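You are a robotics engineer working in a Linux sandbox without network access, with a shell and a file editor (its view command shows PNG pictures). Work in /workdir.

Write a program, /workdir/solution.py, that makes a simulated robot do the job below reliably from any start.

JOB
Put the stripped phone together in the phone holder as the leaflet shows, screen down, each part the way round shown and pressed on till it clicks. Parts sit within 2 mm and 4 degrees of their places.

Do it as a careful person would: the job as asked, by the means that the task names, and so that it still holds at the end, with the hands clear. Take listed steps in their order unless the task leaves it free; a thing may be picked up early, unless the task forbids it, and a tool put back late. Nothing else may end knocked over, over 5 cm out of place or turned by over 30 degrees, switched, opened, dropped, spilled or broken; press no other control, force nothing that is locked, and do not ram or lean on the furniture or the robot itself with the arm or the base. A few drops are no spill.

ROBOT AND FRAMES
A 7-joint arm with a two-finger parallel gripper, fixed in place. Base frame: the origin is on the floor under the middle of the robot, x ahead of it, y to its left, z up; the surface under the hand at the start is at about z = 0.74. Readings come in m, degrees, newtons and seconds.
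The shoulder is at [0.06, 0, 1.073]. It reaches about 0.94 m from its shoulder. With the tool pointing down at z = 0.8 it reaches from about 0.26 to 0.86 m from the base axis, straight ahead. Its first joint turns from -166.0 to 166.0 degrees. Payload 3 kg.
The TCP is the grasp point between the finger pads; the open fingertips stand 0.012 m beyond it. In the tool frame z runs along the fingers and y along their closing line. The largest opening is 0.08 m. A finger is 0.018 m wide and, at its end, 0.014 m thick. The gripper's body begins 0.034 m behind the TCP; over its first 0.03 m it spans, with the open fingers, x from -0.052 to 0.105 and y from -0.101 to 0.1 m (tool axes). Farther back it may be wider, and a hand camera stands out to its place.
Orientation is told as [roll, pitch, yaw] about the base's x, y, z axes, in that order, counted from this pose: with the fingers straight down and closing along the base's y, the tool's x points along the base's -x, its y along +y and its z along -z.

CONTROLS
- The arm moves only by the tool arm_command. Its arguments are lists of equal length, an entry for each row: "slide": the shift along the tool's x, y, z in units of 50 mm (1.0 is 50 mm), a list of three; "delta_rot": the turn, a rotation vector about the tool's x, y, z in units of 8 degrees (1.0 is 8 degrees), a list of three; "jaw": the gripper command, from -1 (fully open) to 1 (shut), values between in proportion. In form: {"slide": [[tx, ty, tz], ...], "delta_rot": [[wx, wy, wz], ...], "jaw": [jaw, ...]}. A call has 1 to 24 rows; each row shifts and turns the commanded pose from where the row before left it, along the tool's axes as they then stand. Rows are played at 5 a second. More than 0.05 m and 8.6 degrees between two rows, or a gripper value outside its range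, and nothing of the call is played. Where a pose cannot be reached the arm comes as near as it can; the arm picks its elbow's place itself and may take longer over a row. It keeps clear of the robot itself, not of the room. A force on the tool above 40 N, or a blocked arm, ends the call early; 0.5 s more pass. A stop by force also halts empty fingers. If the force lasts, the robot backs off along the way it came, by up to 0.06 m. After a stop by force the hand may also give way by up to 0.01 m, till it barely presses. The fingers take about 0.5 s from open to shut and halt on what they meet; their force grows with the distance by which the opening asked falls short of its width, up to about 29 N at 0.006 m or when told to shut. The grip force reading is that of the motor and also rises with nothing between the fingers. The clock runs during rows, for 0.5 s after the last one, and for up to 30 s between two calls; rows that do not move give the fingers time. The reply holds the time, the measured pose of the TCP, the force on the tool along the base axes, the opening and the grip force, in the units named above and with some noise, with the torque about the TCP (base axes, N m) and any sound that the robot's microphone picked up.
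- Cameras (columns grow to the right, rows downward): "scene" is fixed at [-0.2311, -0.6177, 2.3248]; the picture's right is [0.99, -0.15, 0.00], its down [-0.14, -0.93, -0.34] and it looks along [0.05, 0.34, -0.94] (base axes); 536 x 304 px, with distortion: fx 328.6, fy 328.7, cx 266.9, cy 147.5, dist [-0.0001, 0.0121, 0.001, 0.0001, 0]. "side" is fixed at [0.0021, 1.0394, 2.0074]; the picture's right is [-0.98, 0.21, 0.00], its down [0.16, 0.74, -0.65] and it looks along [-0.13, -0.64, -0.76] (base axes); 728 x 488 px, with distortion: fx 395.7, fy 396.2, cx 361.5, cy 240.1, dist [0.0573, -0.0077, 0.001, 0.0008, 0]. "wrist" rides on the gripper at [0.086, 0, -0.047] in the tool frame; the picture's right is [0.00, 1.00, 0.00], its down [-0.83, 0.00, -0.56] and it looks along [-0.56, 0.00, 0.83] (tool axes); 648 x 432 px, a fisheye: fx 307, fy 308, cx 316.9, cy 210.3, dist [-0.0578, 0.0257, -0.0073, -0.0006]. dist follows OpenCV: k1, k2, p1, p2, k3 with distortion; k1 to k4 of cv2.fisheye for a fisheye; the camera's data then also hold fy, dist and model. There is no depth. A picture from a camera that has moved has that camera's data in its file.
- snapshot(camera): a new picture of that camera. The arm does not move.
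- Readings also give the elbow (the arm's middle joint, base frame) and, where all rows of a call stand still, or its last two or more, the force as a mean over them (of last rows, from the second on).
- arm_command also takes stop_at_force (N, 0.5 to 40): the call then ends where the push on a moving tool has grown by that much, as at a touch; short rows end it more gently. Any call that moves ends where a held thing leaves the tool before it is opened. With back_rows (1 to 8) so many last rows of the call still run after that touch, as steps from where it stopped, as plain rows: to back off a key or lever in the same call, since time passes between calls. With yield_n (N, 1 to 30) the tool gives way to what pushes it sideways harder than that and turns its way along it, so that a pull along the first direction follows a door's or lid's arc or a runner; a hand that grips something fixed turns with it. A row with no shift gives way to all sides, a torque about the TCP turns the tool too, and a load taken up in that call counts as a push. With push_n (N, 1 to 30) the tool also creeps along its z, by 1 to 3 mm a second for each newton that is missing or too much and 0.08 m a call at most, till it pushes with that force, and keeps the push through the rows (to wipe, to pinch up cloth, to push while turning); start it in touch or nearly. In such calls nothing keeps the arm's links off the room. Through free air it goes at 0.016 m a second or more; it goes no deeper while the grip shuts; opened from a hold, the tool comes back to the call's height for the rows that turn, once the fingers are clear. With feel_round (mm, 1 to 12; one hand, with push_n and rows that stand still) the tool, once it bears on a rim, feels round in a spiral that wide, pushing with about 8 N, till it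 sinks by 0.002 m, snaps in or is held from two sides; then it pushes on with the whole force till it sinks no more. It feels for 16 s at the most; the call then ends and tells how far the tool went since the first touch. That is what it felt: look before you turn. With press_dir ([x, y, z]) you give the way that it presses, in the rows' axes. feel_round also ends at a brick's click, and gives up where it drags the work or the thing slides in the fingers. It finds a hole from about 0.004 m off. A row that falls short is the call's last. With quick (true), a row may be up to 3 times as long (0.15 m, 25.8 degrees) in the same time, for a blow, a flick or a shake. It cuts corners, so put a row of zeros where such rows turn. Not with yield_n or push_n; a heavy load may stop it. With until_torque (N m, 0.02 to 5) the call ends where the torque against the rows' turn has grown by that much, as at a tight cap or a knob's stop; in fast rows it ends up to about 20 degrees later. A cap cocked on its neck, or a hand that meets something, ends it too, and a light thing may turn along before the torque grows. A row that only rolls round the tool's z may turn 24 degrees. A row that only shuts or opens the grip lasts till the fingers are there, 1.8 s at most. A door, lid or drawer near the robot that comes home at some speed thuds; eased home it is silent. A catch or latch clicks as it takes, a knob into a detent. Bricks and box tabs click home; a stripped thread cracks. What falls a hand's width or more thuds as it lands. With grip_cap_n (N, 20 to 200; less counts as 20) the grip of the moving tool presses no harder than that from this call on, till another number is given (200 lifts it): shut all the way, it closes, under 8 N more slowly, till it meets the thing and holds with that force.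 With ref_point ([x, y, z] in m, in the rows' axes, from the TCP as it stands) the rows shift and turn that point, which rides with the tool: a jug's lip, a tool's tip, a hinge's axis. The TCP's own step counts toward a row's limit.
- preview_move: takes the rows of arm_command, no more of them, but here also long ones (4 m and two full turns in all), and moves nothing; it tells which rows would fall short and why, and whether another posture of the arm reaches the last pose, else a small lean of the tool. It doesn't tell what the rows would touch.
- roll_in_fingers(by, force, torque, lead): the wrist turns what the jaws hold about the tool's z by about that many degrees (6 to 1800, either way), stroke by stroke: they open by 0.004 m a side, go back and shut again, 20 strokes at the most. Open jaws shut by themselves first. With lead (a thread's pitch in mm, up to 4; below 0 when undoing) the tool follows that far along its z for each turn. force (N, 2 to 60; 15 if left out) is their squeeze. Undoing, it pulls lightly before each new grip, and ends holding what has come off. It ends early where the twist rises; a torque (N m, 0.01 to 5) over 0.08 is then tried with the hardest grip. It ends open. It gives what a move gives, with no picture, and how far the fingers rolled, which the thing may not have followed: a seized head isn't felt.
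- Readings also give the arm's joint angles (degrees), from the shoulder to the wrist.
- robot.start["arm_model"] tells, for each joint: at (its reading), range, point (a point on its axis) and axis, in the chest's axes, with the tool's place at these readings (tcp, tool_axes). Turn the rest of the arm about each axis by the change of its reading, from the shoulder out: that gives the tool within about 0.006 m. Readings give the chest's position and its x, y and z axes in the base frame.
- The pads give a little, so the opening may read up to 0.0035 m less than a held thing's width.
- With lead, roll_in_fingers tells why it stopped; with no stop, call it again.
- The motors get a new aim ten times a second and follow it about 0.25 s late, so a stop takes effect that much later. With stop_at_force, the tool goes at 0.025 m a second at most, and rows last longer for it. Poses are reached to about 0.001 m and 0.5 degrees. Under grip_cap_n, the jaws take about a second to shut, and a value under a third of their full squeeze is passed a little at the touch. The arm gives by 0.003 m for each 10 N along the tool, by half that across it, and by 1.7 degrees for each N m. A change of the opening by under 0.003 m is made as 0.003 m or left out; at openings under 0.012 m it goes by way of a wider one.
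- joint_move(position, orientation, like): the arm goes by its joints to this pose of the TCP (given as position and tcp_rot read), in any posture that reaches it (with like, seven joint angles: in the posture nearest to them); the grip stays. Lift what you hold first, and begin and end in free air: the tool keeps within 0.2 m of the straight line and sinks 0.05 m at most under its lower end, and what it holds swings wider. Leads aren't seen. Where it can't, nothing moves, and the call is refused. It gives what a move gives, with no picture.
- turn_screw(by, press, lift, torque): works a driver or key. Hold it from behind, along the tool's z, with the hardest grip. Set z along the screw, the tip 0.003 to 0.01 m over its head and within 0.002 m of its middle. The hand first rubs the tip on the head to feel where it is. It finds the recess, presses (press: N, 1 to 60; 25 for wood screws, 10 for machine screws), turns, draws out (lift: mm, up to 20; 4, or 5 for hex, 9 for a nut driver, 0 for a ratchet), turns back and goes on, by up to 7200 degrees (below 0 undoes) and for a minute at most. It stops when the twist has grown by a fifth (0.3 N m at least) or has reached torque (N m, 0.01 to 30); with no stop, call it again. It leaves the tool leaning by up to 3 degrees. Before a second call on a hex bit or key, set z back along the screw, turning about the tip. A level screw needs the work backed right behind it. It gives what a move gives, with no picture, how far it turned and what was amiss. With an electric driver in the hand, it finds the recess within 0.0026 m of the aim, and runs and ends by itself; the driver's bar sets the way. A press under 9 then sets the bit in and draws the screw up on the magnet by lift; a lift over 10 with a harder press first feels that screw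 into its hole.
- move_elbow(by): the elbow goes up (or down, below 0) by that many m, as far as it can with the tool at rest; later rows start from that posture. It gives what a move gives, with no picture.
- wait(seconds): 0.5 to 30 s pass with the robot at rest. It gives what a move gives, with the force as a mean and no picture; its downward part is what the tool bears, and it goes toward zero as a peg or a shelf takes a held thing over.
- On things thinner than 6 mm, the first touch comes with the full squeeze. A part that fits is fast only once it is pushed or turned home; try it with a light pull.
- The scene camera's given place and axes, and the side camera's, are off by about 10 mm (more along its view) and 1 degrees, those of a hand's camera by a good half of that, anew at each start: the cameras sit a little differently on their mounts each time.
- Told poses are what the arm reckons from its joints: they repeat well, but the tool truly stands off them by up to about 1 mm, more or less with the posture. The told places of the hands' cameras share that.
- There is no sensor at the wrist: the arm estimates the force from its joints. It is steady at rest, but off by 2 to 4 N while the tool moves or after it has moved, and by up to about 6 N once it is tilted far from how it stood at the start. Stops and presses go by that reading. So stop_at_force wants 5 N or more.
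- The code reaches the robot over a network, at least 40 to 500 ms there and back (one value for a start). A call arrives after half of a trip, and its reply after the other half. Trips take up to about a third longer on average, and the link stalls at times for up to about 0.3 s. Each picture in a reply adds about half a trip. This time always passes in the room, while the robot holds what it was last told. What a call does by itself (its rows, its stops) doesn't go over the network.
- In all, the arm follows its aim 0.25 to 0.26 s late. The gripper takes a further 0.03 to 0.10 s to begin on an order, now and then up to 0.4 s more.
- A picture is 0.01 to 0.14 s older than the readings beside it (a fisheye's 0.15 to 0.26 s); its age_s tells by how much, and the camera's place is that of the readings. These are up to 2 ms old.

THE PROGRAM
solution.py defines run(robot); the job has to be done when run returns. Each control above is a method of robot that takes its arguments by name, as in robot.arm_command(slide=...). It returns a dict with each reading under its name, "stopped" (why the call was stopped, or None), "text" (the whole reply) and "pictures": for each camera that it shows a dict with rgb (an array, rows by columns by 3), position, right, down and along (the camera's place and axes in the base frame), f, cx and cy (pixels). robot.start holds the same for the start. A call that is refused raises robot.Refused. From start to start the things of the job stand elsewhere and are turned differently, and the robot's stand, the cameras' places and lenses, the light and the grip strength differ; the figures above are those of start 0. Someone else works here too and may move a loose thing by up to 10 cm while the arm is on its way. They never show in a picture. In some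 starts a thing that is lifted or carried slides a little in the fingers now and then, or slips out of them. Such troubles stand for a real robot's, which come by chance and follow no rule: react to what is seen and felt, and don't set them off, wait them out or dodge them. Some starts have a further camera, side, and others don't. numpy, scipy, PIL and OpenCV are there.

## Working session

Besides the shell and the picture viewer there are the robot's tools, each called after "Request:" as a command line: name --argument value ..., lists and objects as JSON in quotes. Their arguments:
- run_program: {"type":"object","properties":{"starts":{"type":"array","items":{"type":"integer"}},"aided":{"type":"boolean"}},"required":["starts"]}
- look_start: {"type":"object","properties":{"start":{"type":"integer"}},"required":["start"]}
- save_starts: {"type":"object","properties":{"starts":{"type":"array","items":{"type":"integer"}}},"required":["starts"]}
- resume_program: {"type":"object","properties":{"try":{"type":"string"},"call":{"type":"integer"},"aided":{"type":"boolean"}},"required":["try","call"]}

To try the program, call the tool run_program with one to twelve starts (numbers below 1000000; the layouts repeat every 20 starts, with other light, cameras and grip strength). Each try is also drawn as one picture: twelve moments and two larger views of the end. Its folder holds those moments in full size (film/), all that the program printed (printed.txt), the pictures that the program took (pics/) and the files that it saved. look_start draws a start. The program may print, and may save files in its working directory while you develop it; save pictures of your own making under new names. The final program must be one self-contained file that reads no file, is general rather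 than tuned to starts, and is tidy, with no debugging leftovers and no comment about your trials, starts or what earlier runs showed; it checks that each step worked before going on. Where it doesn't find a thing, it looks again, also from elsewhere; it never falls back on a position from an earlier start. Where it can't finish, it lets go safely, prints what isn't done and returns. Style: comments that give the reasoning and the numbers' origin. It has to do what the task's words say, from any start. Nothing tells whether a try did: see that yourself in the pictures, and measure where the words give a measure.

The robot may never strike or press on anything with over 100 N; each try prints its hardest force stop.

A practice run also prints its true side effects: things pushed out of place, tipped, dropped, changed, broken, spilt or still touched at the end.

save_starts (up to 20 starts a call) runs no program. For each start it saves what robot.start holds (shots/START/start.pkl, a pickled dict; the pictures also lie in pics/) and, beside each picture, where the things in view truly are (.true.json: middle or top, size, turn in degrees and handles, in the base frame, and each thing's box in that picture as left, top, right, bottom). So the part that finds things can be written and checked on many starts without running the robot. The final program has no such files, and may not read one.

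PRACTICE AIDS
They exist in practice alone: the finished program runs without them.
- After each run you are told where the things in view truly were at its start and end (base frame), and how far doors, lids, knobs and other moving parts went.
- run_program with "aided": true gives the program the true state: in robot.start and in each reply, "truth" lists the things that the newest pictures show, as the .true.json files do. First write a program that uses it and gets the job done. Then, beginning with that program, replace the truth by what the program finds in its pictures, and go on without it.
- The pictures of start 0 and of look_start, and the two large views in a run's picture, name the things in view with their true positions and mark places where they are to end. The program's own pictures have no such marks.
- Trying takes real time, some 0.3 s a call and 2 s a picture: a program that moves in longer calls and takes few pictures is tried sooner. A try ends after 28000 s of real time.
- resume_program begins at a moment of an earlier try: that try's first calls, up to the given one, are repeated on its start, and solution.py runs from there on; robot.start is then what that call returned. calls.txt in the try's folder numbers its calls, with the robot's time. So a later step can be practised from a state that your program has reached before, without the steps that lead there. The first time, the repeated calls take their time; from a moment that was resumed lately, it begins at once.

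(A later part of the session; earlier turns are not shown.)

```bash
cd /workdir && ls && wc -l src/*.py && cat src/a_head.py src/b_models.py
```

```text
__pycache__
dev
pics
runs
shots
solution.py
src
start0
v
   66 src/a_head.py
  130 src/b_models.py
  358 src/c_vision.py
  178 src/d_arm.py
  535 src/e_job.py
 1267 total
"""Puts the stripped phone together in its holder."""
from collections import namedtuple
from contextlib import suppress

import cv2
import numpy as np
from scipy.ndimage import gaussian_filter1d
from scipy.optimize import least_squares
from scipy.spatial.transform import Rotation

# --------------------------------------------------------------------------------------
# Poses: 4 x 4 matrices. Lengths are in mm and angles in degrees throughout.
# --------------------------------------------------------------------------------------

inv = np.linalg.inv
norm = np.linalg.norm


def pose(x=0.0, y=0.0, z=0.0, yaw=0.0, pitch=0.0, roll=0.0):
    m = np.eye(4)
    m[:3, :3] = Rotation.from_euler('xyz', [roll, pitch, yaw], degrees=True).as_matrix()
    m[:3, 3] = x, y, z
    return m


def nudge(six):
    """The pose of a shift and a rotation vector."""
    m = np.eye(4)
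    m[:3, :3] = Rotation.from_rotvec(six[3:], degrees=True).as_matrix()
    m[:3, 3] = six[:3]
    return m


def gap(a, b):
    """The shift and the rotation vector that lead from pose a to pose b, in a's axes."""
    m = inv(a) @ b
    return np.r_[m[:3, 3], Rotation.from_matrix(m[:3, :3]).as_rotvec(degrees=True)]


def apply(m, points):
    return np.asarray(points, float) @ m[:3, :3].T + m[:3, 3]


def unit(vectors):
    return vectors / np.maximum(norm(vectors, axis=-1, keepdims=True), 1e-9)


def wrap(angle, period=360.0):
    return (angle + period / 2) % period - period / 2


def yaw_of(m):
    return np.degrees(np.arctan2(m[1, 0], m[0, 0]))


def tilt_of(m):
    return np.degrees(np.arccos(np.clip(m[2, 2], -1, 1)))


def levelled(m):
    return pose(*m[:3, 3], yaw_of(m))


def raised(m, by, up=(0, 0, 1)):
    return pose(*np.multiply(up, by / up[2])) @ m


# --------------------------------------------------------------------------------------
# The things. Each is a list of upright prisms and flat marks with rounded corners, measured
# in calibrated close-ups. A thing's origin is the middle of its foot; its x runs from the
# phone's camera end to its bottom end, as the leaflet shows the part lying in the frame.
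# Colours only say which way the picture changes across an edge, so they can be rough.
# --------------------------------------------------------------------------------------

Shape = namedtuple('Shape', 'x y w h radii low top colour side wall')

BLACK, DARK, SLATE = (35, 35, 35), (65, 65, 67), (95, 95, 98)
GREY, SILVER, CREAM, WHITE = (150, 150, 148), (185, 182, 178), (220, 214, 198), (238, 232, 230)
GREEN, BLUE, NAVY, MAT = (55, 110, 75), (60, 120, 185), (60, 100, 145), (95, 145, 200)
ORANGE, GOLD = (195, 115, 60), (225, 195, 115)
OPEN = (np.nan,) * 3        # nothing known: a hole, or what lies beyond the models
HAND = (-1, -1, -1)         # the gripper, whose edges are never measured


def solid(x, y, w, h, radius, low, top, colour, side=None, wall=np.inf):
    """radius is that of all corners, or a pair: those at the -x end and at the +x end."""
    return Shape(x, y, w, h, np.broadcast_to(radius, 2), low, top, colour, side or colour, wall)


def mark(x, y, w, h, radius, z, colour):
    return solid(x, y, w, h, radius, z, z, colour)


def disc(x, y, diameter, z, colour):
    return mark(x, y, diameter, diameter, diameter / 2, z, colour)


SIGNS = (-1, 1)
PAD_X, PAD_TOP = 44.1, 16.8     # the holder's two pads, on which the frame lies
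FLOOR, RIM = 3.7, 5.4           # the frame's floor and the top of its rim, above its foot

HOLDER = ([solid(0, 0, 168.5, 94.3, 5, 0, 8.7, SILVER, NAVY)]
          + [solid(PAD_X * s, 0, 18, 40, 2, 8.7, PAD_TOP, BLACK) for s in SIGNS]
          + [solid(66.6 * s, 0, 9, 34, 0, 8.7, 19.5, BLUE) for s in SIGNS]
          + [solid(PAD_X * s, 32.8 * t, 16.1, 8, 0, 8.7, 19.5, BLUE) for s in SIGNS for t in SIGNS])

FRAME = [solid(0, 0, 123.2, 56.8, 8.3, 0, FLOOR, SLATE, DARK), solid(0, 0, 123.2, 56.8, 8.3, FLOOR, RIM, DARK, wall=1),
         mark(15.5, 0, 55, 51.2, 0, FLOOR, (75, 73, 72)),
         mark(16, 0, 28, 24, 0, FLOOR, WHITE), mark(-29.6, 0, 27.8, 49.8, 0, FLOOR, GREEN),
         mark(52.7, 0, 11.7, 42, 0, FLOOR, NAVY), mark(-52.8, 17, 11.8, 7.8, 0, FLOOR, ORANGE),
         disc(-52.7, -17, 10.2, FLOOR, SILVER)]

HEADPHONE = ([solid(0, 0, 12.5, 8.9, 0.5, 0, 4.5, ORANGE), mark(-4.8, 0, 2.4, 6, 0, 4.5, DARK)]
             + [mark(x, 2.5 * s, 1.7, 2.1, 0, 4.5, GOLD) for x in (-0.85, 1.7, 4.2) for s in SIGNS])

EARPIECE = [solid(0, 0, 8.1, 13.05, 1, 0, 4.2, DARK, BLACK)]

MOTOR = [solid(0, 0, 11, 11, 5.5, 0, 4.4, SILVER), disc(0, 0, 5, 4.4, DARK)]

MAIN_BOARD = ([solid(0, 0, 29.8, 53, 1, 0, 1.25, GREEN), mark(-6.05, 0, 13, 13, 1, 1.25, (45, 70, 55)),
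               mark(-6.05, 0, 8.5, 8.5, 0, 1.25, GOLD), solid(-5.8, 16.5, 15.9, 17.2, 0, 1.25, 3.55, CREAM, SLATE),
               solid(8.4, 16.5, 10.3, 17.1, 0, 1.25, 3.55, GREY, SLATE), mark(8.4, 16.5, 6.75, 10.8, 0, 3.55, DARK),
               solid(0, -19, 27.3, 12.2, 0, 1.25, 3.55, CREAM, SLATE)]
              + [mark(13.1, y, 3.3, 1.9, 0, 1.25, GOLD) for y in (-3, 0, 3)])

CAMERA = [solid(0, 0, 11.1, 11.1, 0.5, 0, 4.5, BLACK, GREY), solid(0, 0, 8, 8, 4, 4.5, 6, BLACK),
          disc(0, 0, 4.1, 6, (40, 45, 85))]

CHARGER = ([solid(0, 0, 13, 43.5, 2, 0, 1.2, NAVY), solid(3.35, 0, 6.6, 8.4, 0, 1.2, 4.25, CREAM, GREY),
            solid(-3.3, 13.45, 5.3, 11.6, 0, 1.2, 3.5, CREAM, SLATE), solid(-3.7, -13.6, 5, 10.6, 0, 1.2, 3.2, DARK, BLACK)]
           + [mark(2.9, y, 3.1, 1.6, 0, 1.2, GOLD) for y in (15, 17.4, 19.8)])

COVER = [solid(0, 0, 45.8, 56.2, (7.4, 0), 2.6, 4.1, SLATE), mark(1.7, 0, 12, 12, 1, 4.1, OPEN),
         mark(-10.8, -19, 13.9, 5.9, 0, 4.1, GOLD), mark(-2, 14.6, 29, 1.1, 0, 4.1, GOLD),
         mark(-6, 22.4, 21, 1.1, 0, 4.1, GOLD), mark(-16.2, 18.5, 1.1, 7.8, 0, 4.1, GOLD)]

SPEAKER = [solid(0, 0, 14.85, 53.5, (0, 6.3), 4.4, 5.9, DARK),
           mark(-0.33, 5.5, 8.8, 17, 1, 5.9, CREAM), mark(-0.33, 5.5, 6.7, 14.8, 0, 5.9, DARK)]

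BATTERY = [solid(0, 0, 57, 53.4, 0.5, 0, 5.3, DARK), mark(-25.5, 0, 6, 53.4, 0, 5.3, GOLD),
           mark(18.56, 17.43, 8.8, 8.9, 2, 5.3, WHITE)]

SHELL = ([solid(0, 0, 126.3, 59.9, 9.8, 0, 8.05, WHITE), disc(-36.1, 0, 14.8, 8.05, DARK), disc(-36.1, 0, 10.8, 8.05, OPEN)]
         + [disc(x, 2.2 * k - 1.55, 1.1, 8.05, DARK) for x in (52.1, 54.3, 56.5) for k in range(7)])

TIP = 12.0                  # the fingertips stand this far beyond the TCP
DOWN = np.diag([-1.0, 1.0, -1.0, 1.0])      # the tool's axes at zero roll, pitch and yaw


def hand_shapes(opening):
    """What of the gripper can hide things, in tool axes: fingers, links and body, a little large."""
    half = opening / 2
    return ([solid(0, s * (half + 7.6), 19.5, 15.6, 0, -16, TIP, HAND) for s in SIGNS]
            + [solid(0, s * (half + 24), 30, 44, 0, -36, -10, HAND) for s in SIGNS]
            + [solid(0, 0, 76, 210, 0, -44, -33, HAND)])


# The two rests, and where on the mat (in the holder's axes) each is looked for first.
Rest = namedtuple('Rest', 'w h side')
SMALL_REST, LARGE_REST = Rest(170, 250, -1), Rest(160, 270, 1)
REST_TOP, PEDESTAL = 3.0, 10.8      # heights above the mat of their plates and of the parts on them

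# The parts in the leaflet's order.
#   rest, slot  the rest that offers it, and its place there: only a hint where to look first
#   seat        where its foot belongs: x and y in the frame, and z above the frame's floor
#   turn        the hand's yaw against the part: 180 grips it across the phone, 90 along it,
#               whichever leaves the fingers room beside the parts that are already in
#   tip         the fingertips' height above its foot: low, but clear of the frame's rim if possible
#   period      the turn after which it looks the same again (0: it is round)
#   spread      the opening of the fingers that press it, wide so that a large part goes down level
#   pressed     the height above the floor at which those fingers rest on it once it is home
Part = namedtuple('Part', 'name shapes rest slot seat turn tip period spread pressed')
PARTS = [Part('frame', FRAME, LARGE_REST, (0, -92), (0, 0, -FLOOR), 180, -2.0, 360, 0, 0.0),
         Part('headphone module', HEADPHONE, SMALL_REST, (21, -92), (-53.5, 17, 0), 90, -0.2, 360, 0, 4.5),
         Part('earpiece', EARPIECE, SMALL_REST, (-21, -92), (-53, 0, 0), 90, -0.2, 180, 0, 4.2),
         Part('coin motor', MOTOR, SMALL_REST, (-63, -92), (-53, -17, 0), 90, -0.2, 0, 0, 4.4),
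         Part('main board', MAIN_BOARD, SMALL_REST, (-44, -10), (-30, 0, 0), 180, -1.0, 360, 24, 3.5),
         Part('camera', CAMERA, SMALL_REST, (63, -92), (-36, 0, 1.2), 180, 0.3, 90, 0, 6.7),
         Part('charging board', CHARGER, SMALL_REST, (40, -10), (53, 0, 0), 180, -1.0, 360, 0, 4.2),
         Part('inner cover', COVER, SMALL_REST, (-40, 82), (-37.7, 0, 1.7), 180, 0.3, 360, 24, 5.8),
         Part('loudspeaker', SPEAKER, SMALL_REST, (40, 82), (53.3, 0, 0), 180, 1.5, 360, 0, 5.9),
         Part('battery', BATTERY, LARGE_REST, (0, 0), (16, 0, 0), 180, 1.0, 360, 0, 5.3),
         Part('back shell', SHELL, LARGE_REST, (0, 92), (0, 0, -1), 180, 1.0, 360, 24, 7.1)]


def top_of(part):
    return max(s.top for s in part.shapes)


def length_of(part):
    return max(part.shapes[0].w, part.shapes[0].h)


def is_small(part):
    """Small enough to vanish between the 18 mm wide fingers."""
    return length_of(part) < 18
```

```bash
cd /workdir && cat src/d_arm.py
```

```text
# --------------------------------------------------------------------------------------
# The arm
# --------------------------------------------------------------------------------------

class Trouble(Exception):
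    """A step didn't work out; whoever catches this looks again and tries anew."""


def stance(point, yaw, pitch=0.0, roll=0.0):
    """A pose of the tool. At yaw 0 the camera is on the -x side; pitch swings the wrist to +x."""
    return pose(*point, yaw, pitch, roll) @ DOWN


def angles_of(tool):
    """Yaw, pitch and roll of a pose of the tool."""
    return Rotation.from_matrix((tool @ DOWN)[:3, :3]).as_euler('xyz', degrees=True)[::-1]


class Arm:
    def __init__(self, robot):
        self.robot, self.reply = robot, robot.start
        self.aim = self.here                # the commanded pose, from which the next row counts
        self.jaw = 1 - np.clip(self.opening, 0, 80) / 40
        self.clicks = 0

        # The wrist camera's pose in tool axes: as told for now, and exact after Job.calibrate.
        picture, camera = robot.start['pictures']['wrist'], np.eye(4)
        camera[:3, :3] = Rotation.from_matrix(np.column_stack([picture[k] for k in ('right', 'down', 'along')])).as_matrix()
        camera[:3, 3] = 1000 * np.asarray(picture['position'])
        self.mount = inv(self.here) @ camera

        model = robot.start['arm_model']
        points, along = 1000 * np.array(model['point']), np.array(model['tool_axes'])[:, 2]
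        hand = 1000 * np.array(model['tcp']) - points[5]
        self.shoulder = 1000 * np.array(robot.start['chest position']) + points[1]
        self.stretch = norm(points[3] - points[1]) + norm(points[5] - points[3])
        self.hand_length, self.hand_offset = hand @ along, norm(np.cross(hand, along))
        self.roll_range = model['range'][6]

    @property
    def here(self):
        return stance(1000 * np.array(self.reply['position']), *self.reply['tcp_rot'][::-1])

    @property
    def opening(self):
        return 1000 * self.reply['grip_width']

    @property
    def load(self):
        return self.reply['force'][2]

    @property
    def grips(self):
        return self.reply['grip_force'] > 8     # a part gives 16 N or more, empty jaws about none

    @property
    def clicked(self):
        return self.clicks > 0

    def bearing(self, tool):
        return np.degrees(np.arctan2(*(tool[:2, 3] - self.shoulder[:2])[::-1]))

    def last_joint(self, tool):
        """With the tool pointing down, the last joint stands near the arm's bearing less the yaw."""
        middle = np.mean(self.roll_range)
        return middle + wrap(self.bearing(tool) - angles_of(tool)[0] - middle)

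    def spare_reach(self, tool):
        """By how much the arm could stretch further at this pose."""
        flange = tool[:3, 3] - self.hand_length * tool[:3, 2] - self.shoulder
        along = flange @ tool[:3, 2]
        return self.stretch - np.hypot(along, norm(flange - along * tool[:3, 2]) - self.hand_offset)

    def turns_to(self, tool):
        low, high = self.roll_range
        return low + 12 < self.last_joint(tool) < high - 12     # the margin is for last_joint's roughness

    def reaches(self, tool):
        return self.spare_reach(tool) > 8 and self.turns_to(tool)       # keeps off the stretched elbow

    def listen(self, reply):
        """Counts the clips that are heard to snap home, less those that pop out again."""
        heard = ' '.join(line for line in reply['text'].splitlines() if line.startswith('heard'))
        self.clicks += heard.count('snap') - heard.count('pop')
        return reply

    def play(self, poses, **options):
        """Sends the tool through the poses, a row each. A stop raises Trouble."""
        for first in range(0, len(poses), 24):
            rows = []
            for target in poses[first:first + 24]:
                rows.append(gap(self.aim, target))
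                self.aim = target
            rows = np.array(rows)
            self.reply = self.listen(self.robot.arm_command(slide=(rows[:, :3] / 50).tolist(), jaw=[self.jaw] * len(rows),
                                                            delta_rot=(rows[:, 3:] / 8).tolist(), **options))
            if self.reply['stopped']:
                self.aim = self.here
                raise Trouble('the arm stopped: %s' % self.reply['stopped'])

    def go(self, target, step=None, still=2):
        """Goes straight to a pose in free air, turning the way that the last joint allows.

        step is the length of a row. A part is carried slowly, so that it isn't flung if it slips.
        """
        step = step or (12 if self.grips else 35)
        start, end = angles_of(self.aim), angles_of(target)
        start[0] += 360 * np.round((self.bearing(self.aim) - self.reply['joint angles'][6] - start[0]) / 360)
        end[0] = self.bearing(target) - self.last_joint(target)
        origin, way = self.aim[:3, 3], target[:3, 3] - self.aim[:3, 3]
        count = int(max(norm(way) / step, norm(end - start) / 7.5)) + 1
        self.play([stance(origin + k * way, *(start + k * (end - start))) for k in np.arange(1, count + 1) / count]
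                  + [target] * still)
        if still:
            self.retally(0.7)

    def retally(self, share):
        """Rows count from the commanded pose, which no reply tells, so self.aim drifts on long ways.
        At rest in free air the reading shows it again, but for a scatter of 0.3 mm."""
        self.aim = self.aim @ nudge(share * gap(self.aim, self.here))

    def travel(self, target, height):
        """Goes to a pose by way of at least that height, and 1 mm more for each degree that the
        hand leans, by which its low side dips."""
        height = max(height + max(tilt_of(self.aim @ DOWN), tilt_of(target @ DOWN)), target[2, 3])
        if self.aim[2, 3] < height - 1:
            self.go(raised(self.aim, height - self.aim[2, 3]), still=0)
        if height > target[2, 3] + 1:
            self.go(raised(target, height - target[2, 3]), still=0)
        self.go(target)

    def settle(self, target, within=0.3):
        """Goes to a pose, and comes anew from above while the scatter leaves the tool beside it."""
        self.go(target)
        for k in range(8):
            if norm(self.here[:2, 3] - target[:2, 3]) < within:
                break
            self.play([raised(target, 3)] * 2 + [target] * 2)
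            self.retally(0.4)

    def descend(self, height, step, until, up=(0, 0, 1)):
        """Goes down along up to that height, or till until(the load gained) holds; returns that gain.

        The force reading is only good at rest, hence the steps. Rows of 0.5 mm are slow enough
        to meet something rigid, and the arm's give then adds no more than 3 N for each mm.
        """
        idle, gain = self.load, 0.0
        while not until(gain) and self.aim[2, 3] > height + 0.01:
            by = min(step, self.aim[2, 3] - height)
            rows = int(np.ceil(by / 0.5))
            self.play([raised(self.aim, -by * min(k / rows, 1), up) for k in range(1, rows + 3)])
            gain = self.load - idle
            self.trace += '%.1f:%.0f%s ' % (self.here[2, 3] - height, gain, '*' if 'snap' in self.reply['text'] else '')  #dbg
        return gain

    trace = ''  #dbg
    def set_jaws(self, opening, rows=4, **options):
        self.jaw = 1 - np.clip(opening, 0, 80) / 40
        self.play([self.aim] * rows, **options)

    def view_of(self, reply):
        return View(reply['pictures']['wrist'], self.here, self.opening, self.mount)

    def look(self):
        return self.view_of(self.listen(self.robot.snapshot(camera='wrist')))


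LENS = np.array([86.0, 0.0, -47.0])         # the wrist camera in tool axes


def viewpoint(point, distance, angle, yaw, pitch=0.0, roll=0.0):
    """The pose of the tool from which the camera sees a point at that distance, and at that angle
    to the fingers' direction. The picture spans -5 to 73 degrees; the fingers stand at 55."""
    tool = stance((0, 0, 0), yaw, pitch, roll)
    sight = LENS + distance * np.array([-np.sin(np.radians(angle)), 0, np.cos(np.radians(angle))])
    return pose(*(point - apply(tool, sight))) @ tool
```

```bash
cd /workdir && head -c 29000 src/e_job.py
```

```text
# --------------------------------------------------------------------------------------
# Choosing a grip
# --------------------------------------------------------------------------------------

# tool: where the fingers close; held: the part in tool axes; turn: the hand's yaw against the part;
# width: the part's between the pads; opening: theirs on the way in; plain: it can go in like this.
Grip = namedtuple('Grip', 'tool held turn width opening plain')


def ways_to_grip(part):
    """All ways as (cost, turn, pitch, roll, shift, slide, room), the plainest first.

    A cost of 1 or more means that the part has to be set down and taken anew. A pitch leans the
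    wrist toward the robot, for reach; for a wide part a little roll and shift do that, too. A slide
    along the part, or less room beside it, gets the fingers past what lies next to a fallen one.
    """
    leans = [(pitch and 1 + pitch / 50, pitch, 0, 0) for pitch in range(0, 31, 5)]
    if not is_small(part):
        leans += [(0.1 + (roll + shift) / 20, 0, s * roll, -s * shift)
                  for roll, shift in ((1.5, 0), (3, 0), (4, 0), (4, 3), (4, 6)) for s in SIGNS]
    ways = []
    for off in range(0, 360, 90 if part.period else 45):
        turn_cost = off / 1e4 if off % (part.period or 45) == 0 else 0.1 if off == 180 else 1
        for lean_cost, *lean in leans:
            ways += [(turn_cost + lean_cost + 2 * abs(slide) + (8 - room) / 15, part.turn + off, *lean, slide, room)
                     for slide in (0, -0.5, 0.5, -1, 1) for room in (8, 3.5)]
    return sorted(ways)


def underside(width, opening):
    """Points under the hand, in tool axes: the fingertips on their way from an opening to a width,
    and the corners of the gripper's body and of the camera."""
    ys = np.linspace(width / 2 + 1.5, opening / 2 + 14, 12)     # close enough not to miss the frame's thin rim
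    tips = [(x, s * y, TIP) for x in np.linspace(-9, 9, 9) for y in ys for s in SIGNS]
    return np.array(tips + [(x, s * y, -34) for x, y in ((-52, 0), (-52, 100), (40, 100), (105, 0), (105, 40)) for s in SIGNS])


# --------------------------------------------------------------------------------------
# The job
# --------------------------------------------------------------------------------------

TABLE = 740.0                                           # roughly, as the task tells
MOUNT_DOUBT = np.array([6, 6, 10, 0.7, 0.7, 0.7])       # how far off its told place the camera may sit
VIEW_DOUBT = np.array([0.25, 0.25, 0.25, 0.2, 0.2, 0.1])        # what the arm's own errors do to one view
ATTEMPTS = 15                                           # for each part; laying it aside counts as one

# Views of the holder: the point looked at, the hand's turn, the distance, the angle and the pitch.
CALIBRATION = [(0, 0, 90, 190, 25, 0), (0, 0, 45, 150, 28, 0), (0, 0, 90, 130, 30, 25), (-85, 0, 90, 160, 30, 0),
               (85, 0, 90, 160, 30, 0), (0, 0, 135, 160, 22, -20), (-40, 0, 180, 170, 35, 25), (0, 30, 180, 150, 30, 0),
               (0, -90, 180, 150, 30, 0), (0, 0, 240, 150, 28, 0), (0, 0, 240, 130, 28, 25)]


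class GiveUp(Exception):
    """There is no way to go on."""


def touched(gain):
    return gain > 4         # N; at rest the force reading wanders by about 2


class Job:
    def __init__(self, robot):
        self.arm = Arm(robot)
        self.holder = self.floor = None     # its pose, and the height of the frame's floor as felt
        self.frame_in_holder = pose(z=PAD_TOP)
        self.rests, self.done = {}, []
        # About the part in hand: where it was last, its pose in tool axes while it is held, the
        # grips that have failed on it, and how often it has slid.
        self.last_seen, self.held, self.failed, self.slides, self.pushed = None, None, [], 0, False

    # ---- the scene ----

    @property
    def clear(self):
        """The height of the TCP at which the fingers pass 10 mm over the finished phone."""
        return self.holder[2, 3] + 39 + TIP

    def seat(self, part):
        return self.holder @ self.frame_in_holder @ pose(*part.seat) @ pose(z=FLOOR)

    def slot(self, part):
        return self.rests[part.rest] @ pose(*part.slot, PEDESTAL)

    def in_slot(self, part, where):
        return part.rest in self.rests and norm(self.slot(part)[:3, 3] - where[:3, 3]) < 7

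    def over_seat(self, part, where):
        off = gap(self.seat(part), where)
        return norm(off[:2]) < 2 and norm(off[3:5]) < 8 and (not part.period or abs(wrap(off[5], part.period)) < 5)

    def scenery(self):
        return [(HOLDER, self.holder)] + [(p.shapes, self.seat(p)) for p in self.done]

    def obstacles(self, part, where):
        """What the hand may meet round a part. The mat, the rests' plates and the frame's floor are
        put 1.5 mm too low, since the fingers are to feel their way down to these."""
        tray = [FRAME[0]._replace(top=FLOOR - 1.5), FRAME[1]]
        things = [(tray if shapes is FRAME else shapes, place) for shapes, place in self.scenery()]
        things.append(([mark(0, 0, 2000, 2000, 0, -1.5, MAT)], self.holder))
        things += [([mark(0, 0, rest.w, rest.h, 0, REST_TOP - 1.5, CREAM)], place) for rest, place in self.rests.items()]
        for k, other in enumerate(PARTS):
            if other.rest in self.rests and not (other is part and self.in_slot(part, where)):
                # A pedestal is three quarters as large as its part.
                scale, top = (1, top_of(other)) if k > len(self.done) else (0.75, 0)
                things.append(([mark(0, 0, scale * other.shapes[0].w, scale * other.shapes[0].h, 0, top, CREAM)], self.slot(other)))
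        return things

    def look_at(self, point, distance, angle, yaw, pitch=0.0, roll=0.0):
        """Takes a picture from that viewpoint, or from the nearest that the arm reaches."""
        arm = self.arm
        tool = viewpoint(point, distance, angle, yaw, pitch, roll)
        if not arm.turns_to(tool):
            tool = viewpoint(point, distance, angle, arm.bearing(tool))
        while arm.spare_reach(tool) < 8:
            tool = pose(*5 * unit(arm.shoulder - tool[:3, 3])) @ tool
        arm.travel(tool, TABLE + 60 if self.holder is None else self.clear)
        return arm.look()

    def find_holder(self):
        arm = self.arm

        def views():
            yield arm.view_of(arm.robot.start)
            for bearing in (0, 45, 90, -45, -90):
                yield self.look_at(apply(pose(yaw=bearing), (550, 0, TABLE)), 400, 20, bearing)

        for view in views():
            for _, where in search(view, HOLDER, MAT, pose(400, 0, TABLE), 600, 90):
                found = locate_holder(self.look_at(where[:3, 3], 350, 25, arm.bearing(where)), where, 60, 15, (15, 15, 15, 3, 3, 8))
                if found:
                    # The holder is the same both ways round; the leaflet shows it as seen from the robot.
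                    holder = levelled(found.pose)
                    self.holder = holder if holder[:2, 1] @ holder[:2, 3] > 0 else holder @ pose(yaw=180)
                    return
        raise GiveUp('the phone holder is not to be found')

    def calibrate(self):
        """Finds the camera's true seat on the hand, and the holder's pose, from views of the holder.

        A wrong seat makes the holder seem to move as the hand turns, leans or goes along it. That
        leaves the heights in doubt by 1 or 2 mm, which a touch on one of its pads settles.
        """
        arm, rough, told, sights = self.arm, self.holder, self.arm.mount, []

        def solve(height, doubt):
            def disagreement(x):
                holder, mount = rough @ pose(*x[:4]), told @ nudge(x[4:])
                return np.concatenate([gap(holder, tool @ mount @ seen) / VIEW_DOUBT for tool, seen in sights]
                                      + [x[4:] / MOUNT_DOUBT, [(holder[2, 3] - height) / doubt]])

            best = least_squares(disagreement, np.zeros(10), loss='soft_l1').x
            self.holder, arm.mount = rough @ pose(*best[:4]), told @ nudge(best[4:])
            if len(sights) > 7: log('  solved', ps(self.holder), 'mount', best[4:], len(sights), np.abs(disagreement(best)[:-7].reshape(-1, 6) * VIEW_DOUBT).max(0))  #dbg

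        for k, (x, y, turn, distance, angle, pitch) in enumerate(2 * CALIBRATION):
            if k >= len(CALIBRATION) and len(sights) >= 8:      # the second round makes up for lost views
                break
            point, yaw = apply(self.holder, (x, y, PAD_TOP)), yaw_of(rough) + turn + 15 * (k // len(CALIBRATION))
            if not arm.reaches(viewpoint(point, distance, angle, yaw, pitch)):
                continue
            view = self.look_at(point, distance, angle, yaw, pitch)
            found = locate_holder(view, self.holder, 25, 8, (10, 10, 15, 3, 3, 5))
            log('  view', k, found and (gap(self.holder, found.pose), '%.2f' % found.support))  #dbg
            if found:
                sights.append((view.tool, inv(view.camera) @ found.pose))
                solve(TABLE, 30)
        if len(sights) < 5:
            raise GiveUp('the camera does not see the phone holder well enough')

        over_pad = stance(apply(self.holder, (-PAD_X, 0, PAD_TOP + TIP + 5)), yaw_of(self.holder) + 180)
        arm.jaw = 1
        arm.travel(over_pad, self.clear)
        arm.trace = ''  #dbg
        if arm.descend(over_pad[2, 3] - 12, 1.3, lambda gain: gain > 7) <= 7:
            raise GiveUp('the phone holder is not felt where it is seen')
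        seen = self.holder[2, 3]  #dbg
        solve(arm.here[2, 3] - TIP - PAD_TOP, 0.05)
        self.floor = self.holder[2, 3] + PAD_TOP + FLOOR
        log('holder', ps(self.holder), 'felt - seen %.1f' % (self.holder[2, 3] - seen), arm.trace)  #dbg

    # ---- finding a part ----

    def hints(self, part):
        """Rough poses at which the part may be, the likeliest first; looks round for more as needed."""
        side, lookouts = part.rest.side, []
        if self.last_seen is not None:
            yield self.last_seen
            lookouts.append((*apply(inv(self.holder), self.last_seen[:3, 3])[:2], 200, 90))
        if part.rest in self.rests:
            yield self.slot(part)
        # Over its rest, the middle and the other rest; then closer and from another side.
        lookouts += [(235 * k * side, -15, 270, 180) for k in (1, 0, -1)]
        lookouts += [(110 * k * side, y, 180, 90) for k in (1, 2, 0, 3, -1, -2, -3) for y in (-110, 20)]
        for x, y, distance, turn in lookouts:
            about = self.holder @ pose(x, y, PEDESTAL)
            view = self.look_at(about[:3, 3], distance, 22, yaw_of(about) + turn)
            areas = [(CREAM, about, 0.65 * distance), (MAT, about, 0.65 * distance)]
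            if not is_small(part):
                areas.append((None, about, 0.65 * distance))
            if np.hypot(x, y) < 150:
                areas.append((SLATE if is_small(part) else None, self.holder @ pose(z=PAD_TOP + FLOOR), 70))
            hits = [hit for area in areas for hit in search(view, part.shapes, *area, part.period / 2, 4)]
            log('  overview', round(x), round(y), ' '.join('%.2f(%.0f %.0f)' % (s, *apply(inv(self.holder), w[:3, 3])[:2]) for s, w in hits))  #dbg
            yield from (where for likeness, where in sorted(hits, key=lambda hit: -hit[0]) if likeness > 0.35)

    def inspect(self, part, hint):
        """Looks closely at a place; returns the part's pose if it lies there."""
        arm, hint, steep = self.arm, levelled(hint), None
        others = self.scenery() if norm(hint[:2, 3] - self.holder[:2, 3]) < 140 + length_of(part) else []
        # Two views only give a true distance if the hand is turned the same way in both, as for the
        # grip. So the first is taken again if it shows the part turned otherwise.
        for last in (False, False, True):
            grip = self.plan_grip(part, hint, [])
            if grip is None:
                return None
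            if last or steep and norm(gap(steep.tool, grip.tool)[3:]) < 15:
                break
            arm.jaw = 1 - max(grip.opening, 20) / 40
            steep = self.look_at(hint[:3, 3], 120 if is_small(part) else 170, 18, *angles_of(grip.tool))
            found = recognise([steep], part, hint, others)[0]
            log('  inspect', ps(inv(self.holder) @ hint), ps(inv(self.holder) @ found.pose), '%.2f' % found.support)  #dbg
            if found.support < 0.4:
                return None
            # One view gives no good height, so the hint only moves onto the part's line of sight.
            hint = levelled(raised(found.pose, hint[2, 3] - found.pose[2, 3], steep.camera[:3, 3] - found.pose[:3, 3]))
        arm.jaw = 1 - grip.opening / 40
        arm.travel(raised(grip.tool, max(24, self.clear - grip.tool[2, 3])), 0)
        views = [steep, arm.look()]
        found, merit = recognise(views, part, hint, others)
        log('  recognised', (ps(inv(self.holder) @ found.pose), '%.2f' % found.support), '%.2f' % merit)  #dbg
        if found.support < 0.5:             # which is more than it gets the wrong way round or upside down
            return None
        # A small part is much like the other three, or a chip on a board. So away from its own place
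        # it has to fit well, to lie where nothing else does, and to fit better than the others.
        obstacles, rivals = self.obstacles(part, found.pose), [p for p in PARTS if is_small(p) and p is not part]
        if is_small(part) and not self.in_slot(part, found.pose) and (
                found.support < 0.6 or sunk(found.pose[None, :3, 3], obstacles)[0] > 2.5
                or any(recognise(views, rival, hint, others)[1] > merit for rival in rivals)):
            log('  doubted')  #dbg
            return None
        grip = self.plan_grip(part, found.pose, obstacles)
        if grip is None:
            raise GiveUp('the %s lies out of reach' % part.name)
        # What errors the camera has left cancel if the last look is taken from right over the grip.
        over = raised(grip.tool, 24, found.pose[:3, 2])
        if norm(gap(views[1].tool, over)) > 7:
            arm.jaw = 1 - grip.opening / 40
            arm.travel(over, self.clear)
            views.append(arm.look())
            found = fit(part.shapes, found.pose, views, (2, 2, 2, 1, 1, 3 if part.period else 0), others, reach=4)
            log('  again', ps(inv(self.holder) @ found.pose), '%.2f' % found.support)  #dbg
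        return fit(part.shapes, found.pose, views[-1:], (0.3, 0.3, 0.1, 0, 0, 0), others).pose

    def find(self, part):
        passed = []
        for hint in self.hints(part):
            if all(norm(hint[:2, 3] - other) > 5 for other in passed[-20:]):
                where = self.inspect(part, hint)
                if where is not None:
                    break
                passed.append(hint[:2, 3])
        else:
            raise GiveUp('the %s is not to be found' % part.name)
        # A part that still lies level on its pedestal tells where its rest is, and so the others.
        if (self.last_seen is None and part.period == 360 and tilt_of(where) < 4
                and abs(where[2, 3] - self.holder[2, 3] - PEDESTAL) < 2.5):
            self.rests[part.rest] = levelled(where) @ inv(pose(*part.slot, where[2, 3] - self.holder[2, 3]))
        self.last_seen = where
        return where

    # ---- handling it ----

    def plan_grip(self, part, where, obstacles):
        """The best grip within reach, or None. Each mm that obstacles keep the fingertips too high costs 1."""
        body, best, grip = part.shapes[0], np.inf, None
        for cost, turn, pitch, roll, shift, slide, room in ways_to_grip(part):
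            if cost >= best:
                break
            width, along = (body.h, body.w) if turn % 180 == 0 else (body.w, body.h)
            opening, plain = min(80, width + room + 2 * abs(shift)), cost < 1 and tilt_of(where) < 4
            tool = where @ pose(yaw=turn) @ stance((slide * max(9, 0.35 * along), 0, part.tip), 0, pitch, roll) @ pose(0, shift, -TIP)
            if width > 72 or not self.arm.reaches(tool):
                continue
            lack = max(0, sunk(apply(tool, underside(width, opening)), obstacles).max() + 0.4)
            tool = raised(tool, lack, where[:3, 2])
            cost += lack + 5 * (part.tip + lack > top_of(part) - 1.2) + 2 * sum(norm(gap(tool, old)) < 4 for old in self.failed)
            if cost < best:
                # The pads will centre and square the part. If it looks the same at this turn, so be it.
                turn = part.turn if (turn - part.turn) % (part.period or 45) == 0 else turn
                x, _, z = apply(inv(tool), where[:3, 3])
                best, grip = cost, Grip(tool, pose(x, 0, z) @ inv(stance((0, 0, 0), turn, pitch)), turn, width, opening, plain)
        return grip

    def pick(self, part, where):
        """Grips the part and lifts it a little; returns its fit in the fingers."""
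        arm, self.pushed = self.arm, False
        grip, up = self.plan_grip(part, where, self.obstacles(part, where)), where[:3, 2]
        if grip is None:
            raise Trouble('it is out of reach')
        log('  grip', grip.turn, ps(inv(where) @ grip.tool @ pose(z=TIP) @ DOWN), 'opening %.1f' % grip.opening, grip.plain, 'spare %.0f' % arm.spare_reach(grip.tool))  #dbg
        self.failed.append(grip.tool)
        arm.jaw = 1 - grip.opening / 40
        # In its slot the fingers have free way to its top; elsewhere they feel their way from afar.
        start = raised(grip.tool, top_of(part) - part.tip + 2 if self.in_slot(part, where) else 20, up)
        if norm(gap(arm.aim, start)[3:]) > 10:
            arm.travel(raised(start, 10, up), self.clear)
        arm.settle(start)
        arm.trace = ''  #dbg
        gain = arm.descend(grip.tool[2, 3], 2.5, touched, up)
        if gain > 2.5:      # eases off, lest the closing fingers jam on the ground; the arm gives 0.3 mm for each N
            arm.play([raised(arm.aim, 0.3 * (gain - 1), up)] * 2)
        log('  descent', arm.trace, gap(grip.tool, arm.here)[:3])  #dbg
        if apply(inv(where) @ arm.here, (0, 0, TIP))[2] > top_of(part) - 0.7:
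            raise Trouble('the fingers do not get down beside it')

        # Jaws told to shut all the way can wedge a small part out from under them. 2.7 mm under its
        # width gives a firm grip; a board caught by its shields is up to 6 mm narrower.
        for k in range(1 if is_small(part) else 3):
            arm.set_jaws(grip.width - 2.7 - 3.2 * k, rows=6, grip_cap_n=20)
            if arm.grips:
                break
        log('  gripped %.1f of %.1f, %.0f N, load %.0f' % (arm.opening, grip.width, arm.reply['grip_force'], arm.load))  #dbg
        if not arm.grips or arm.opening > grip.width + 1:
            raise Trouble('it is not between the fingers')
        x, _, z = apply(inv(arm.here), where[:3, 3])
        self.held = pose(x - grip.held[0, 3], 0, z - grip.held[2, 3]) @ grip.held
        arm.label, arm.extra = 'gripped', self.state(part)  #dbg
        seen = track(arm.look(), part, pose(z=-0.7) @ self.held, False)
        log('  in hand', (seen.pose - self.held)[:3, 3], gap(self.held, seen.pose)[3:], '%.2f' % seen.support)  #dbg
        if not self.done and seen.support > 0.5:
            # The frame is centred between the pads, so it shows the camera's last sideways error.
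            back = pose(y=-np.clip(seen.pose[1, 3], -1, 1))
            arm.mount, seen = back @ arm.mount, seen._replace(pose=back @ seen.pose)
        arm.go(raised(arm.aim, 9, up), step=3, still=0)
        self.failed.pop()
        # A small part is placed by where it was seen to lie, so it has to have stayed there.
        if not grip.plain or is_small(part) and abs(seen.pose[2, 3] - self.held[2, 3] + 0.4) > 1.3:
            raise Trouble('it has to be taken anew')
        return seen

    def state(self, part):  #dbg
        return dict(held=self.held, part=part.name, frame=self.frame_in_holder, holder=self.holder, floor=self.floor, rests={r.side: p for r, p in self.rests.items()}, last_seen=self.last_seen)  #dbg

    def lower(self, place, above):
        """Lowers the held part from above a place till it or the fingers touch."""
        arm, target = self.arm, place @ inv(self.held)
        arm.settle(raised(target, above))
        arm.trace = ''  #dbg
        arm.descend(target[2, 3] - 3, 1.2, touched)
        log('  down', gap(target, arm.here), arm.trace)  #dbg

    def release(self, place):
        self.held, self.last_seen = None, place
        self.arm.set_jaws(self.arm.opening + 5)

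    def lay_aside(self, part):
        """Lays the held part on the mat in front of the holder, where it can be taken anew."""
        arm, body = self.arm, part.shapes[0]
        points = np.vstack([underside(arm.opening, arm.opening + 8), apply(self.held, rims([body._replace(low=0)], 2)[0])])
        places = [self.holder @ pose(x, y, 0, yaw) for y in (-105, -125) for x in (0, -30, 30) for yaw in (0, 180, 90, 270)]
        things = [thing for thing in self.obstacles(part, places[0]) if thing[0][0].colour != MAT]
        place = min(places, key=lambda p: max(0, sunk(apply(p @ inv(self.held), points), things).max()) + 100 * (not arm.reaches(p @ inv(self.held))))
        log('  lay aside', ps(inv(self.holder) @ place))  #dbg
        arm.travel(raised(place @ inv(self.held), 20), self.clear)
        self.lower(place, 12)
        self.release(place)

    def let_go(self, part):
        """After trouble: gets the hand empty and clear."""
        arm = self.arm
        arm.play([arm.aim] * 2)
        if self.held is not None and arm.grips and not arm.clicked:
            self.lay_aside(part)
        else:
            if self.held is not None:       # it has slipped out, and may lie right below
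                below = arm.here @ self.held
                drop = -sunk(below[None, :3, 3], self.scenery())[0]
                self.held, self.last_seen = None, raised(below, -min(drop, below[2, 3] - self.holder[2, 3] - PEDESTAL))
            if arm.grips:
                arm.set_jaws(arm.opening + 5)
        arm.go(raised(arm.aim, 20, -arm.aim[:3, 2]), step=5)

    def watch(self, part, before):
        """Looks at the part in the fingers; raises Trouble if it is no longer as it was seen before."""
        view = self.arm.look()
        seen = track(view, part, before.pose, True)
        log('  watch', (seen.pose - before.pose)[:3, 3], gap(before.pose, seen.pose)[3:], '%.2f' % seen.support, 'opening %.1f' % self.arm.opening)  #dbg
        if not self.arm.grips:
            raise Trouble('it is no longer held')
        # Without a slide two fits agree within 0.5 mm across the line of sight, and 2.5 mm along it.
        # Should it slide again and again, the fit has to do.
        shift, sight = (seen.pose - before.pose)[:3, 3], unit(before.pose[:3, 3] - LENS)
        if (norm(np.cross(shift, sight)) > 0.85 or norm(shift) > 3 or seen.support < 0.4) and self.slides < 3:
            self.slides += 1
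            raise Trouble('it has slid in the fingers')
        return view, seen

    def place(self, part, seen):
        """Carries the part to its seat and lets it go there; seen is its fit when it was gripped."""
        arm = self.arm
        if not arm.reaches(self.seat(part) @ inv(self.held)):
            raise Trouble('it has to be taken anew')
        arm.travel(raised(self.seat(part) @ inv(self.held), 20), self.clear)
        arm.label, arm.extra = 'hover', self.state(part)  #dbg
        view, seen = self.watch(part, seen)
        lean = np.zeros(6)
        if not is_small(part) and seen.support > 0.45:
            # A lean of up to 3 degrees is within the fit's doubt, and the seat takes it out.
            lean[3:5] = np.clip(gap(self.held, seen.pose)[3:5], -3, 3)
            self.held = seen.pose

        # The arm's errors depend on its posture, so the holder is measured again from here.
        holder = fit(HOLDER, self.holder, [view], (1, 1, 0.5, 0, 0, 0.5), self.scenery()[1:] + [(part.shapes, view.tool @ self.held)], reach=5)
        log('  holder at hover', gap(self.holder, holder.pose), '%.2f' % holder.support)  #dbg
        if holder.support > 0.5:
            self.holder = holder.pose
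        self.lower(self.seat(part) @ nudge(lean), 6)
        arm.label, arm.extra = 'bottom', self.state(part)  #dbg
        self.watch(part, seen)
        self.release(self.seat(part))

    def square(self, part):
        """A small part may have dropped askew, since the fingertips stop on the frame's rim. It is
        taken again by its top, which squares it, and nudged down."""
        arm, seat, width = self.arm, self.seat(part), part.shapes[0].w
        tool = stance([*seat[:2, 3], self.floor + part.seat[2] + 3.4 + TIP], yaw_of(seat) + part.turn)
        if norm(gap(arm.aim, tool)) > 6:
            arm.jaw = 1 - (width + 6) / 40
            arm.travel(raised(tool, 6), tool[2, 3] + 12)
            arm.descend(tool[2, 3], 1.5, touched)
        else:
            arm.settle(tool)
        arm.set_jaws(width - 2.7, rows=6)
        arm.trace = ''  #dbg
        arm.descend(tool[2, 3] - 5, 1, lambda gain: gain > 7 or arm.clicked)
        log('  square', arm.opening, gap(tool, arm.here)[:3], arm.trace)  #dbg
        arm.set_jaws(width + 4)

    def press(self, part):
        """Presses the part with the fingertips; returns how far it stays proud of its home.

        On its clips a part stands 1 to 2 mm proud, and the stiffest clips need 26 N. One that stands
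        higher lies on something else and isn't forced. After the click 7 N seat it fully.
        """
        arm, seat, home = self.arm, self.seat(part), self.floor + part.pressed + TIP

        def enough(gain):
            on_clips = -1 < arm.here[2, 3] - home < 2.2
            return gain > (7 if arm.clicked or not self.done else 30 if on_clips else 14)

        arm.go(raised(arm.here, max(5, home + 7 - arm.here[2, 3])), step=4, still=0)
        arm.set_jaws(part.spread)
        arm.settle(stance([*seat[:2, 3], home + 3.5], yaw_of(seat) + part.turn), 0.7)
        arm.trace = ''  #dbg
        arm.descend(home - 18, 1.3, enough)
        proud = arm.here[2, 3] - home
        log('  press', ' '.join('%.1f:%s' % (float(s.split(':')[0]) - 18, s.split(':')[1]) for s in arm.trace.split()))  #dbg
        arm.go(raised(arm.here, 20), step=5, still=0)
        return proud

    def check(self, part):
        """Looks whether the part lies in its seat; returns its pose in the holder."""
        seat, self.arm.jaw = self.seat(part), 0
        self.arm.label = 'check'  #dbg
        view = self.look_at(seat[:3, 3], 130, 18, yaw_of(seat) + part.turn)
        turn = 4 if part.period else 0
        rough = sweep([view], part.shapes, seat, np.diag((6, 6, 0, 0, 0, turn)), self.scenery())
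        found = fit(part.shapes, rough, [view], (1, 1, 0.3, 0.1, 0.1, turn), self.scenery())
        holder = fit(HOLDER, self.holder, [view], (1, 1, 0.5, 0, 0, 0.5), self.scenery()[1:] + [(part.shapes, found.pose)]).pose
        off = gap(holder @ inv(self.holder) @ seat, found.pose)
        log('  check', off[[0, 1, 5]], '%.2f' % found.support)  #dbg
        if found.support < 0.5 or norm(off[:2]) > 1.3 or abs(off[5]) > 3:
            raise Trouble('it is not in its seat')
        return inv(holder) @ found.pose

    def put_in(self, part):
        """One attempt at a part; raises Trouble unless it ends up home."""
        arm = self.arm
        # A part that has slipped out right over its seat needs no more than the press. A small dark
        # one hardly shows there, so the fingers feel for it instead.
        if self.pushed or self.last_seen is None or not (is_small(part) and self.over_seat(part, self.last_seen)):
            where = self.find(part)
            if self.pushed or not self.over_seat(part, where):
                self.place(part, self.pick(part, where))
        self.last_seen, self.pushed = self.seat(part), True
        if is_small(part) and part.period and not arm.clicked:
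            self.square(part)
        proud = self.press(part)
        log('  RESULT', part.name, 'proud %.1f' % proud, arm.clicked)  #dbg
        if arm.clicked:
            return
        # The frame has no clips; on the holder's blocks it would stand over 1 mm proud.
        if not -1.5 < proud < (0.6 if self.done else 0.9):
            raise Trouble('it has not gone home')
        found = self.check(part)
        if not self.done:
            self.frame_in_holder, self.floor = pose(*found[:2, 3], PAD_TOP, yaw_of(found)), self.floor + proud

    def mount_part(self, part):
        arm = self.arm
        log('====', part.name, arm.robot.n)  #dbg
        self.last_seen, self.failed, self.slides, self.pushed, arm.clicks = None, [], 0, False, 0
        for attempt in range(ATTEMPTS):
            try:
                if attempt:
                    self.let_go(part)
                if not arm.clicked:
                    self.pu
```

```bash
cd /workdir && tail -c +28500 src/e_job.py
```

```text
            self.frame_in_holder, self.floor = pose(*found[:2, 3], PAD_TOP, yaw_of(found)), self.floor + proud

    def mount_part(self, part):
        arm = self.arm
        log('====', part.name, arm.robot.n)  #dbg
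        self.last_seen, self.failed, self.slides, self.pushed, arm.clicks = None, [], 0, False, 0
        for attempt in range(ATTEMPTS):
            try:
                if attempt:
                    self.let_go(part)
                if not arm.clicked:
                    self.put_in(part)
                self.done.append(part)
                return
            except (Trouble, arm.robot.Refused) as trouble:
                arm.aim = arm.here
                print('%s: %s' % (part.name, trouble))
                log('  TROUBLE', trouble, arm.robot.n)  #dbg
        raise GiveUp('the %s could not be put in' % part.name)


def run(robot):
    job = Job(robot)
    try:
        job.find_holder()
        job.calibrate()
        for part in PARTS:
            job.mount_part(part)
        print('The phone is put together.')
    except (GiveUp, Trouble, robot.Refused) as reason:
        print('Stopped, since %s. Not put in: %s.' % (reason, ', '.join(p.name for p in PARTS[len(job.done):])))
        if job.floor is not None:
            with suppress(Trouble, robot.Refused):
                job.let_go(PARTS[len(job.done)])
    if job.floor is not None:
        with suppress(Trouble, robot.Refused):
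            job.arm.go(raised(job.arm.aim, max(0, job.clear + 100 - job.arm.aim[2, 3])))
```

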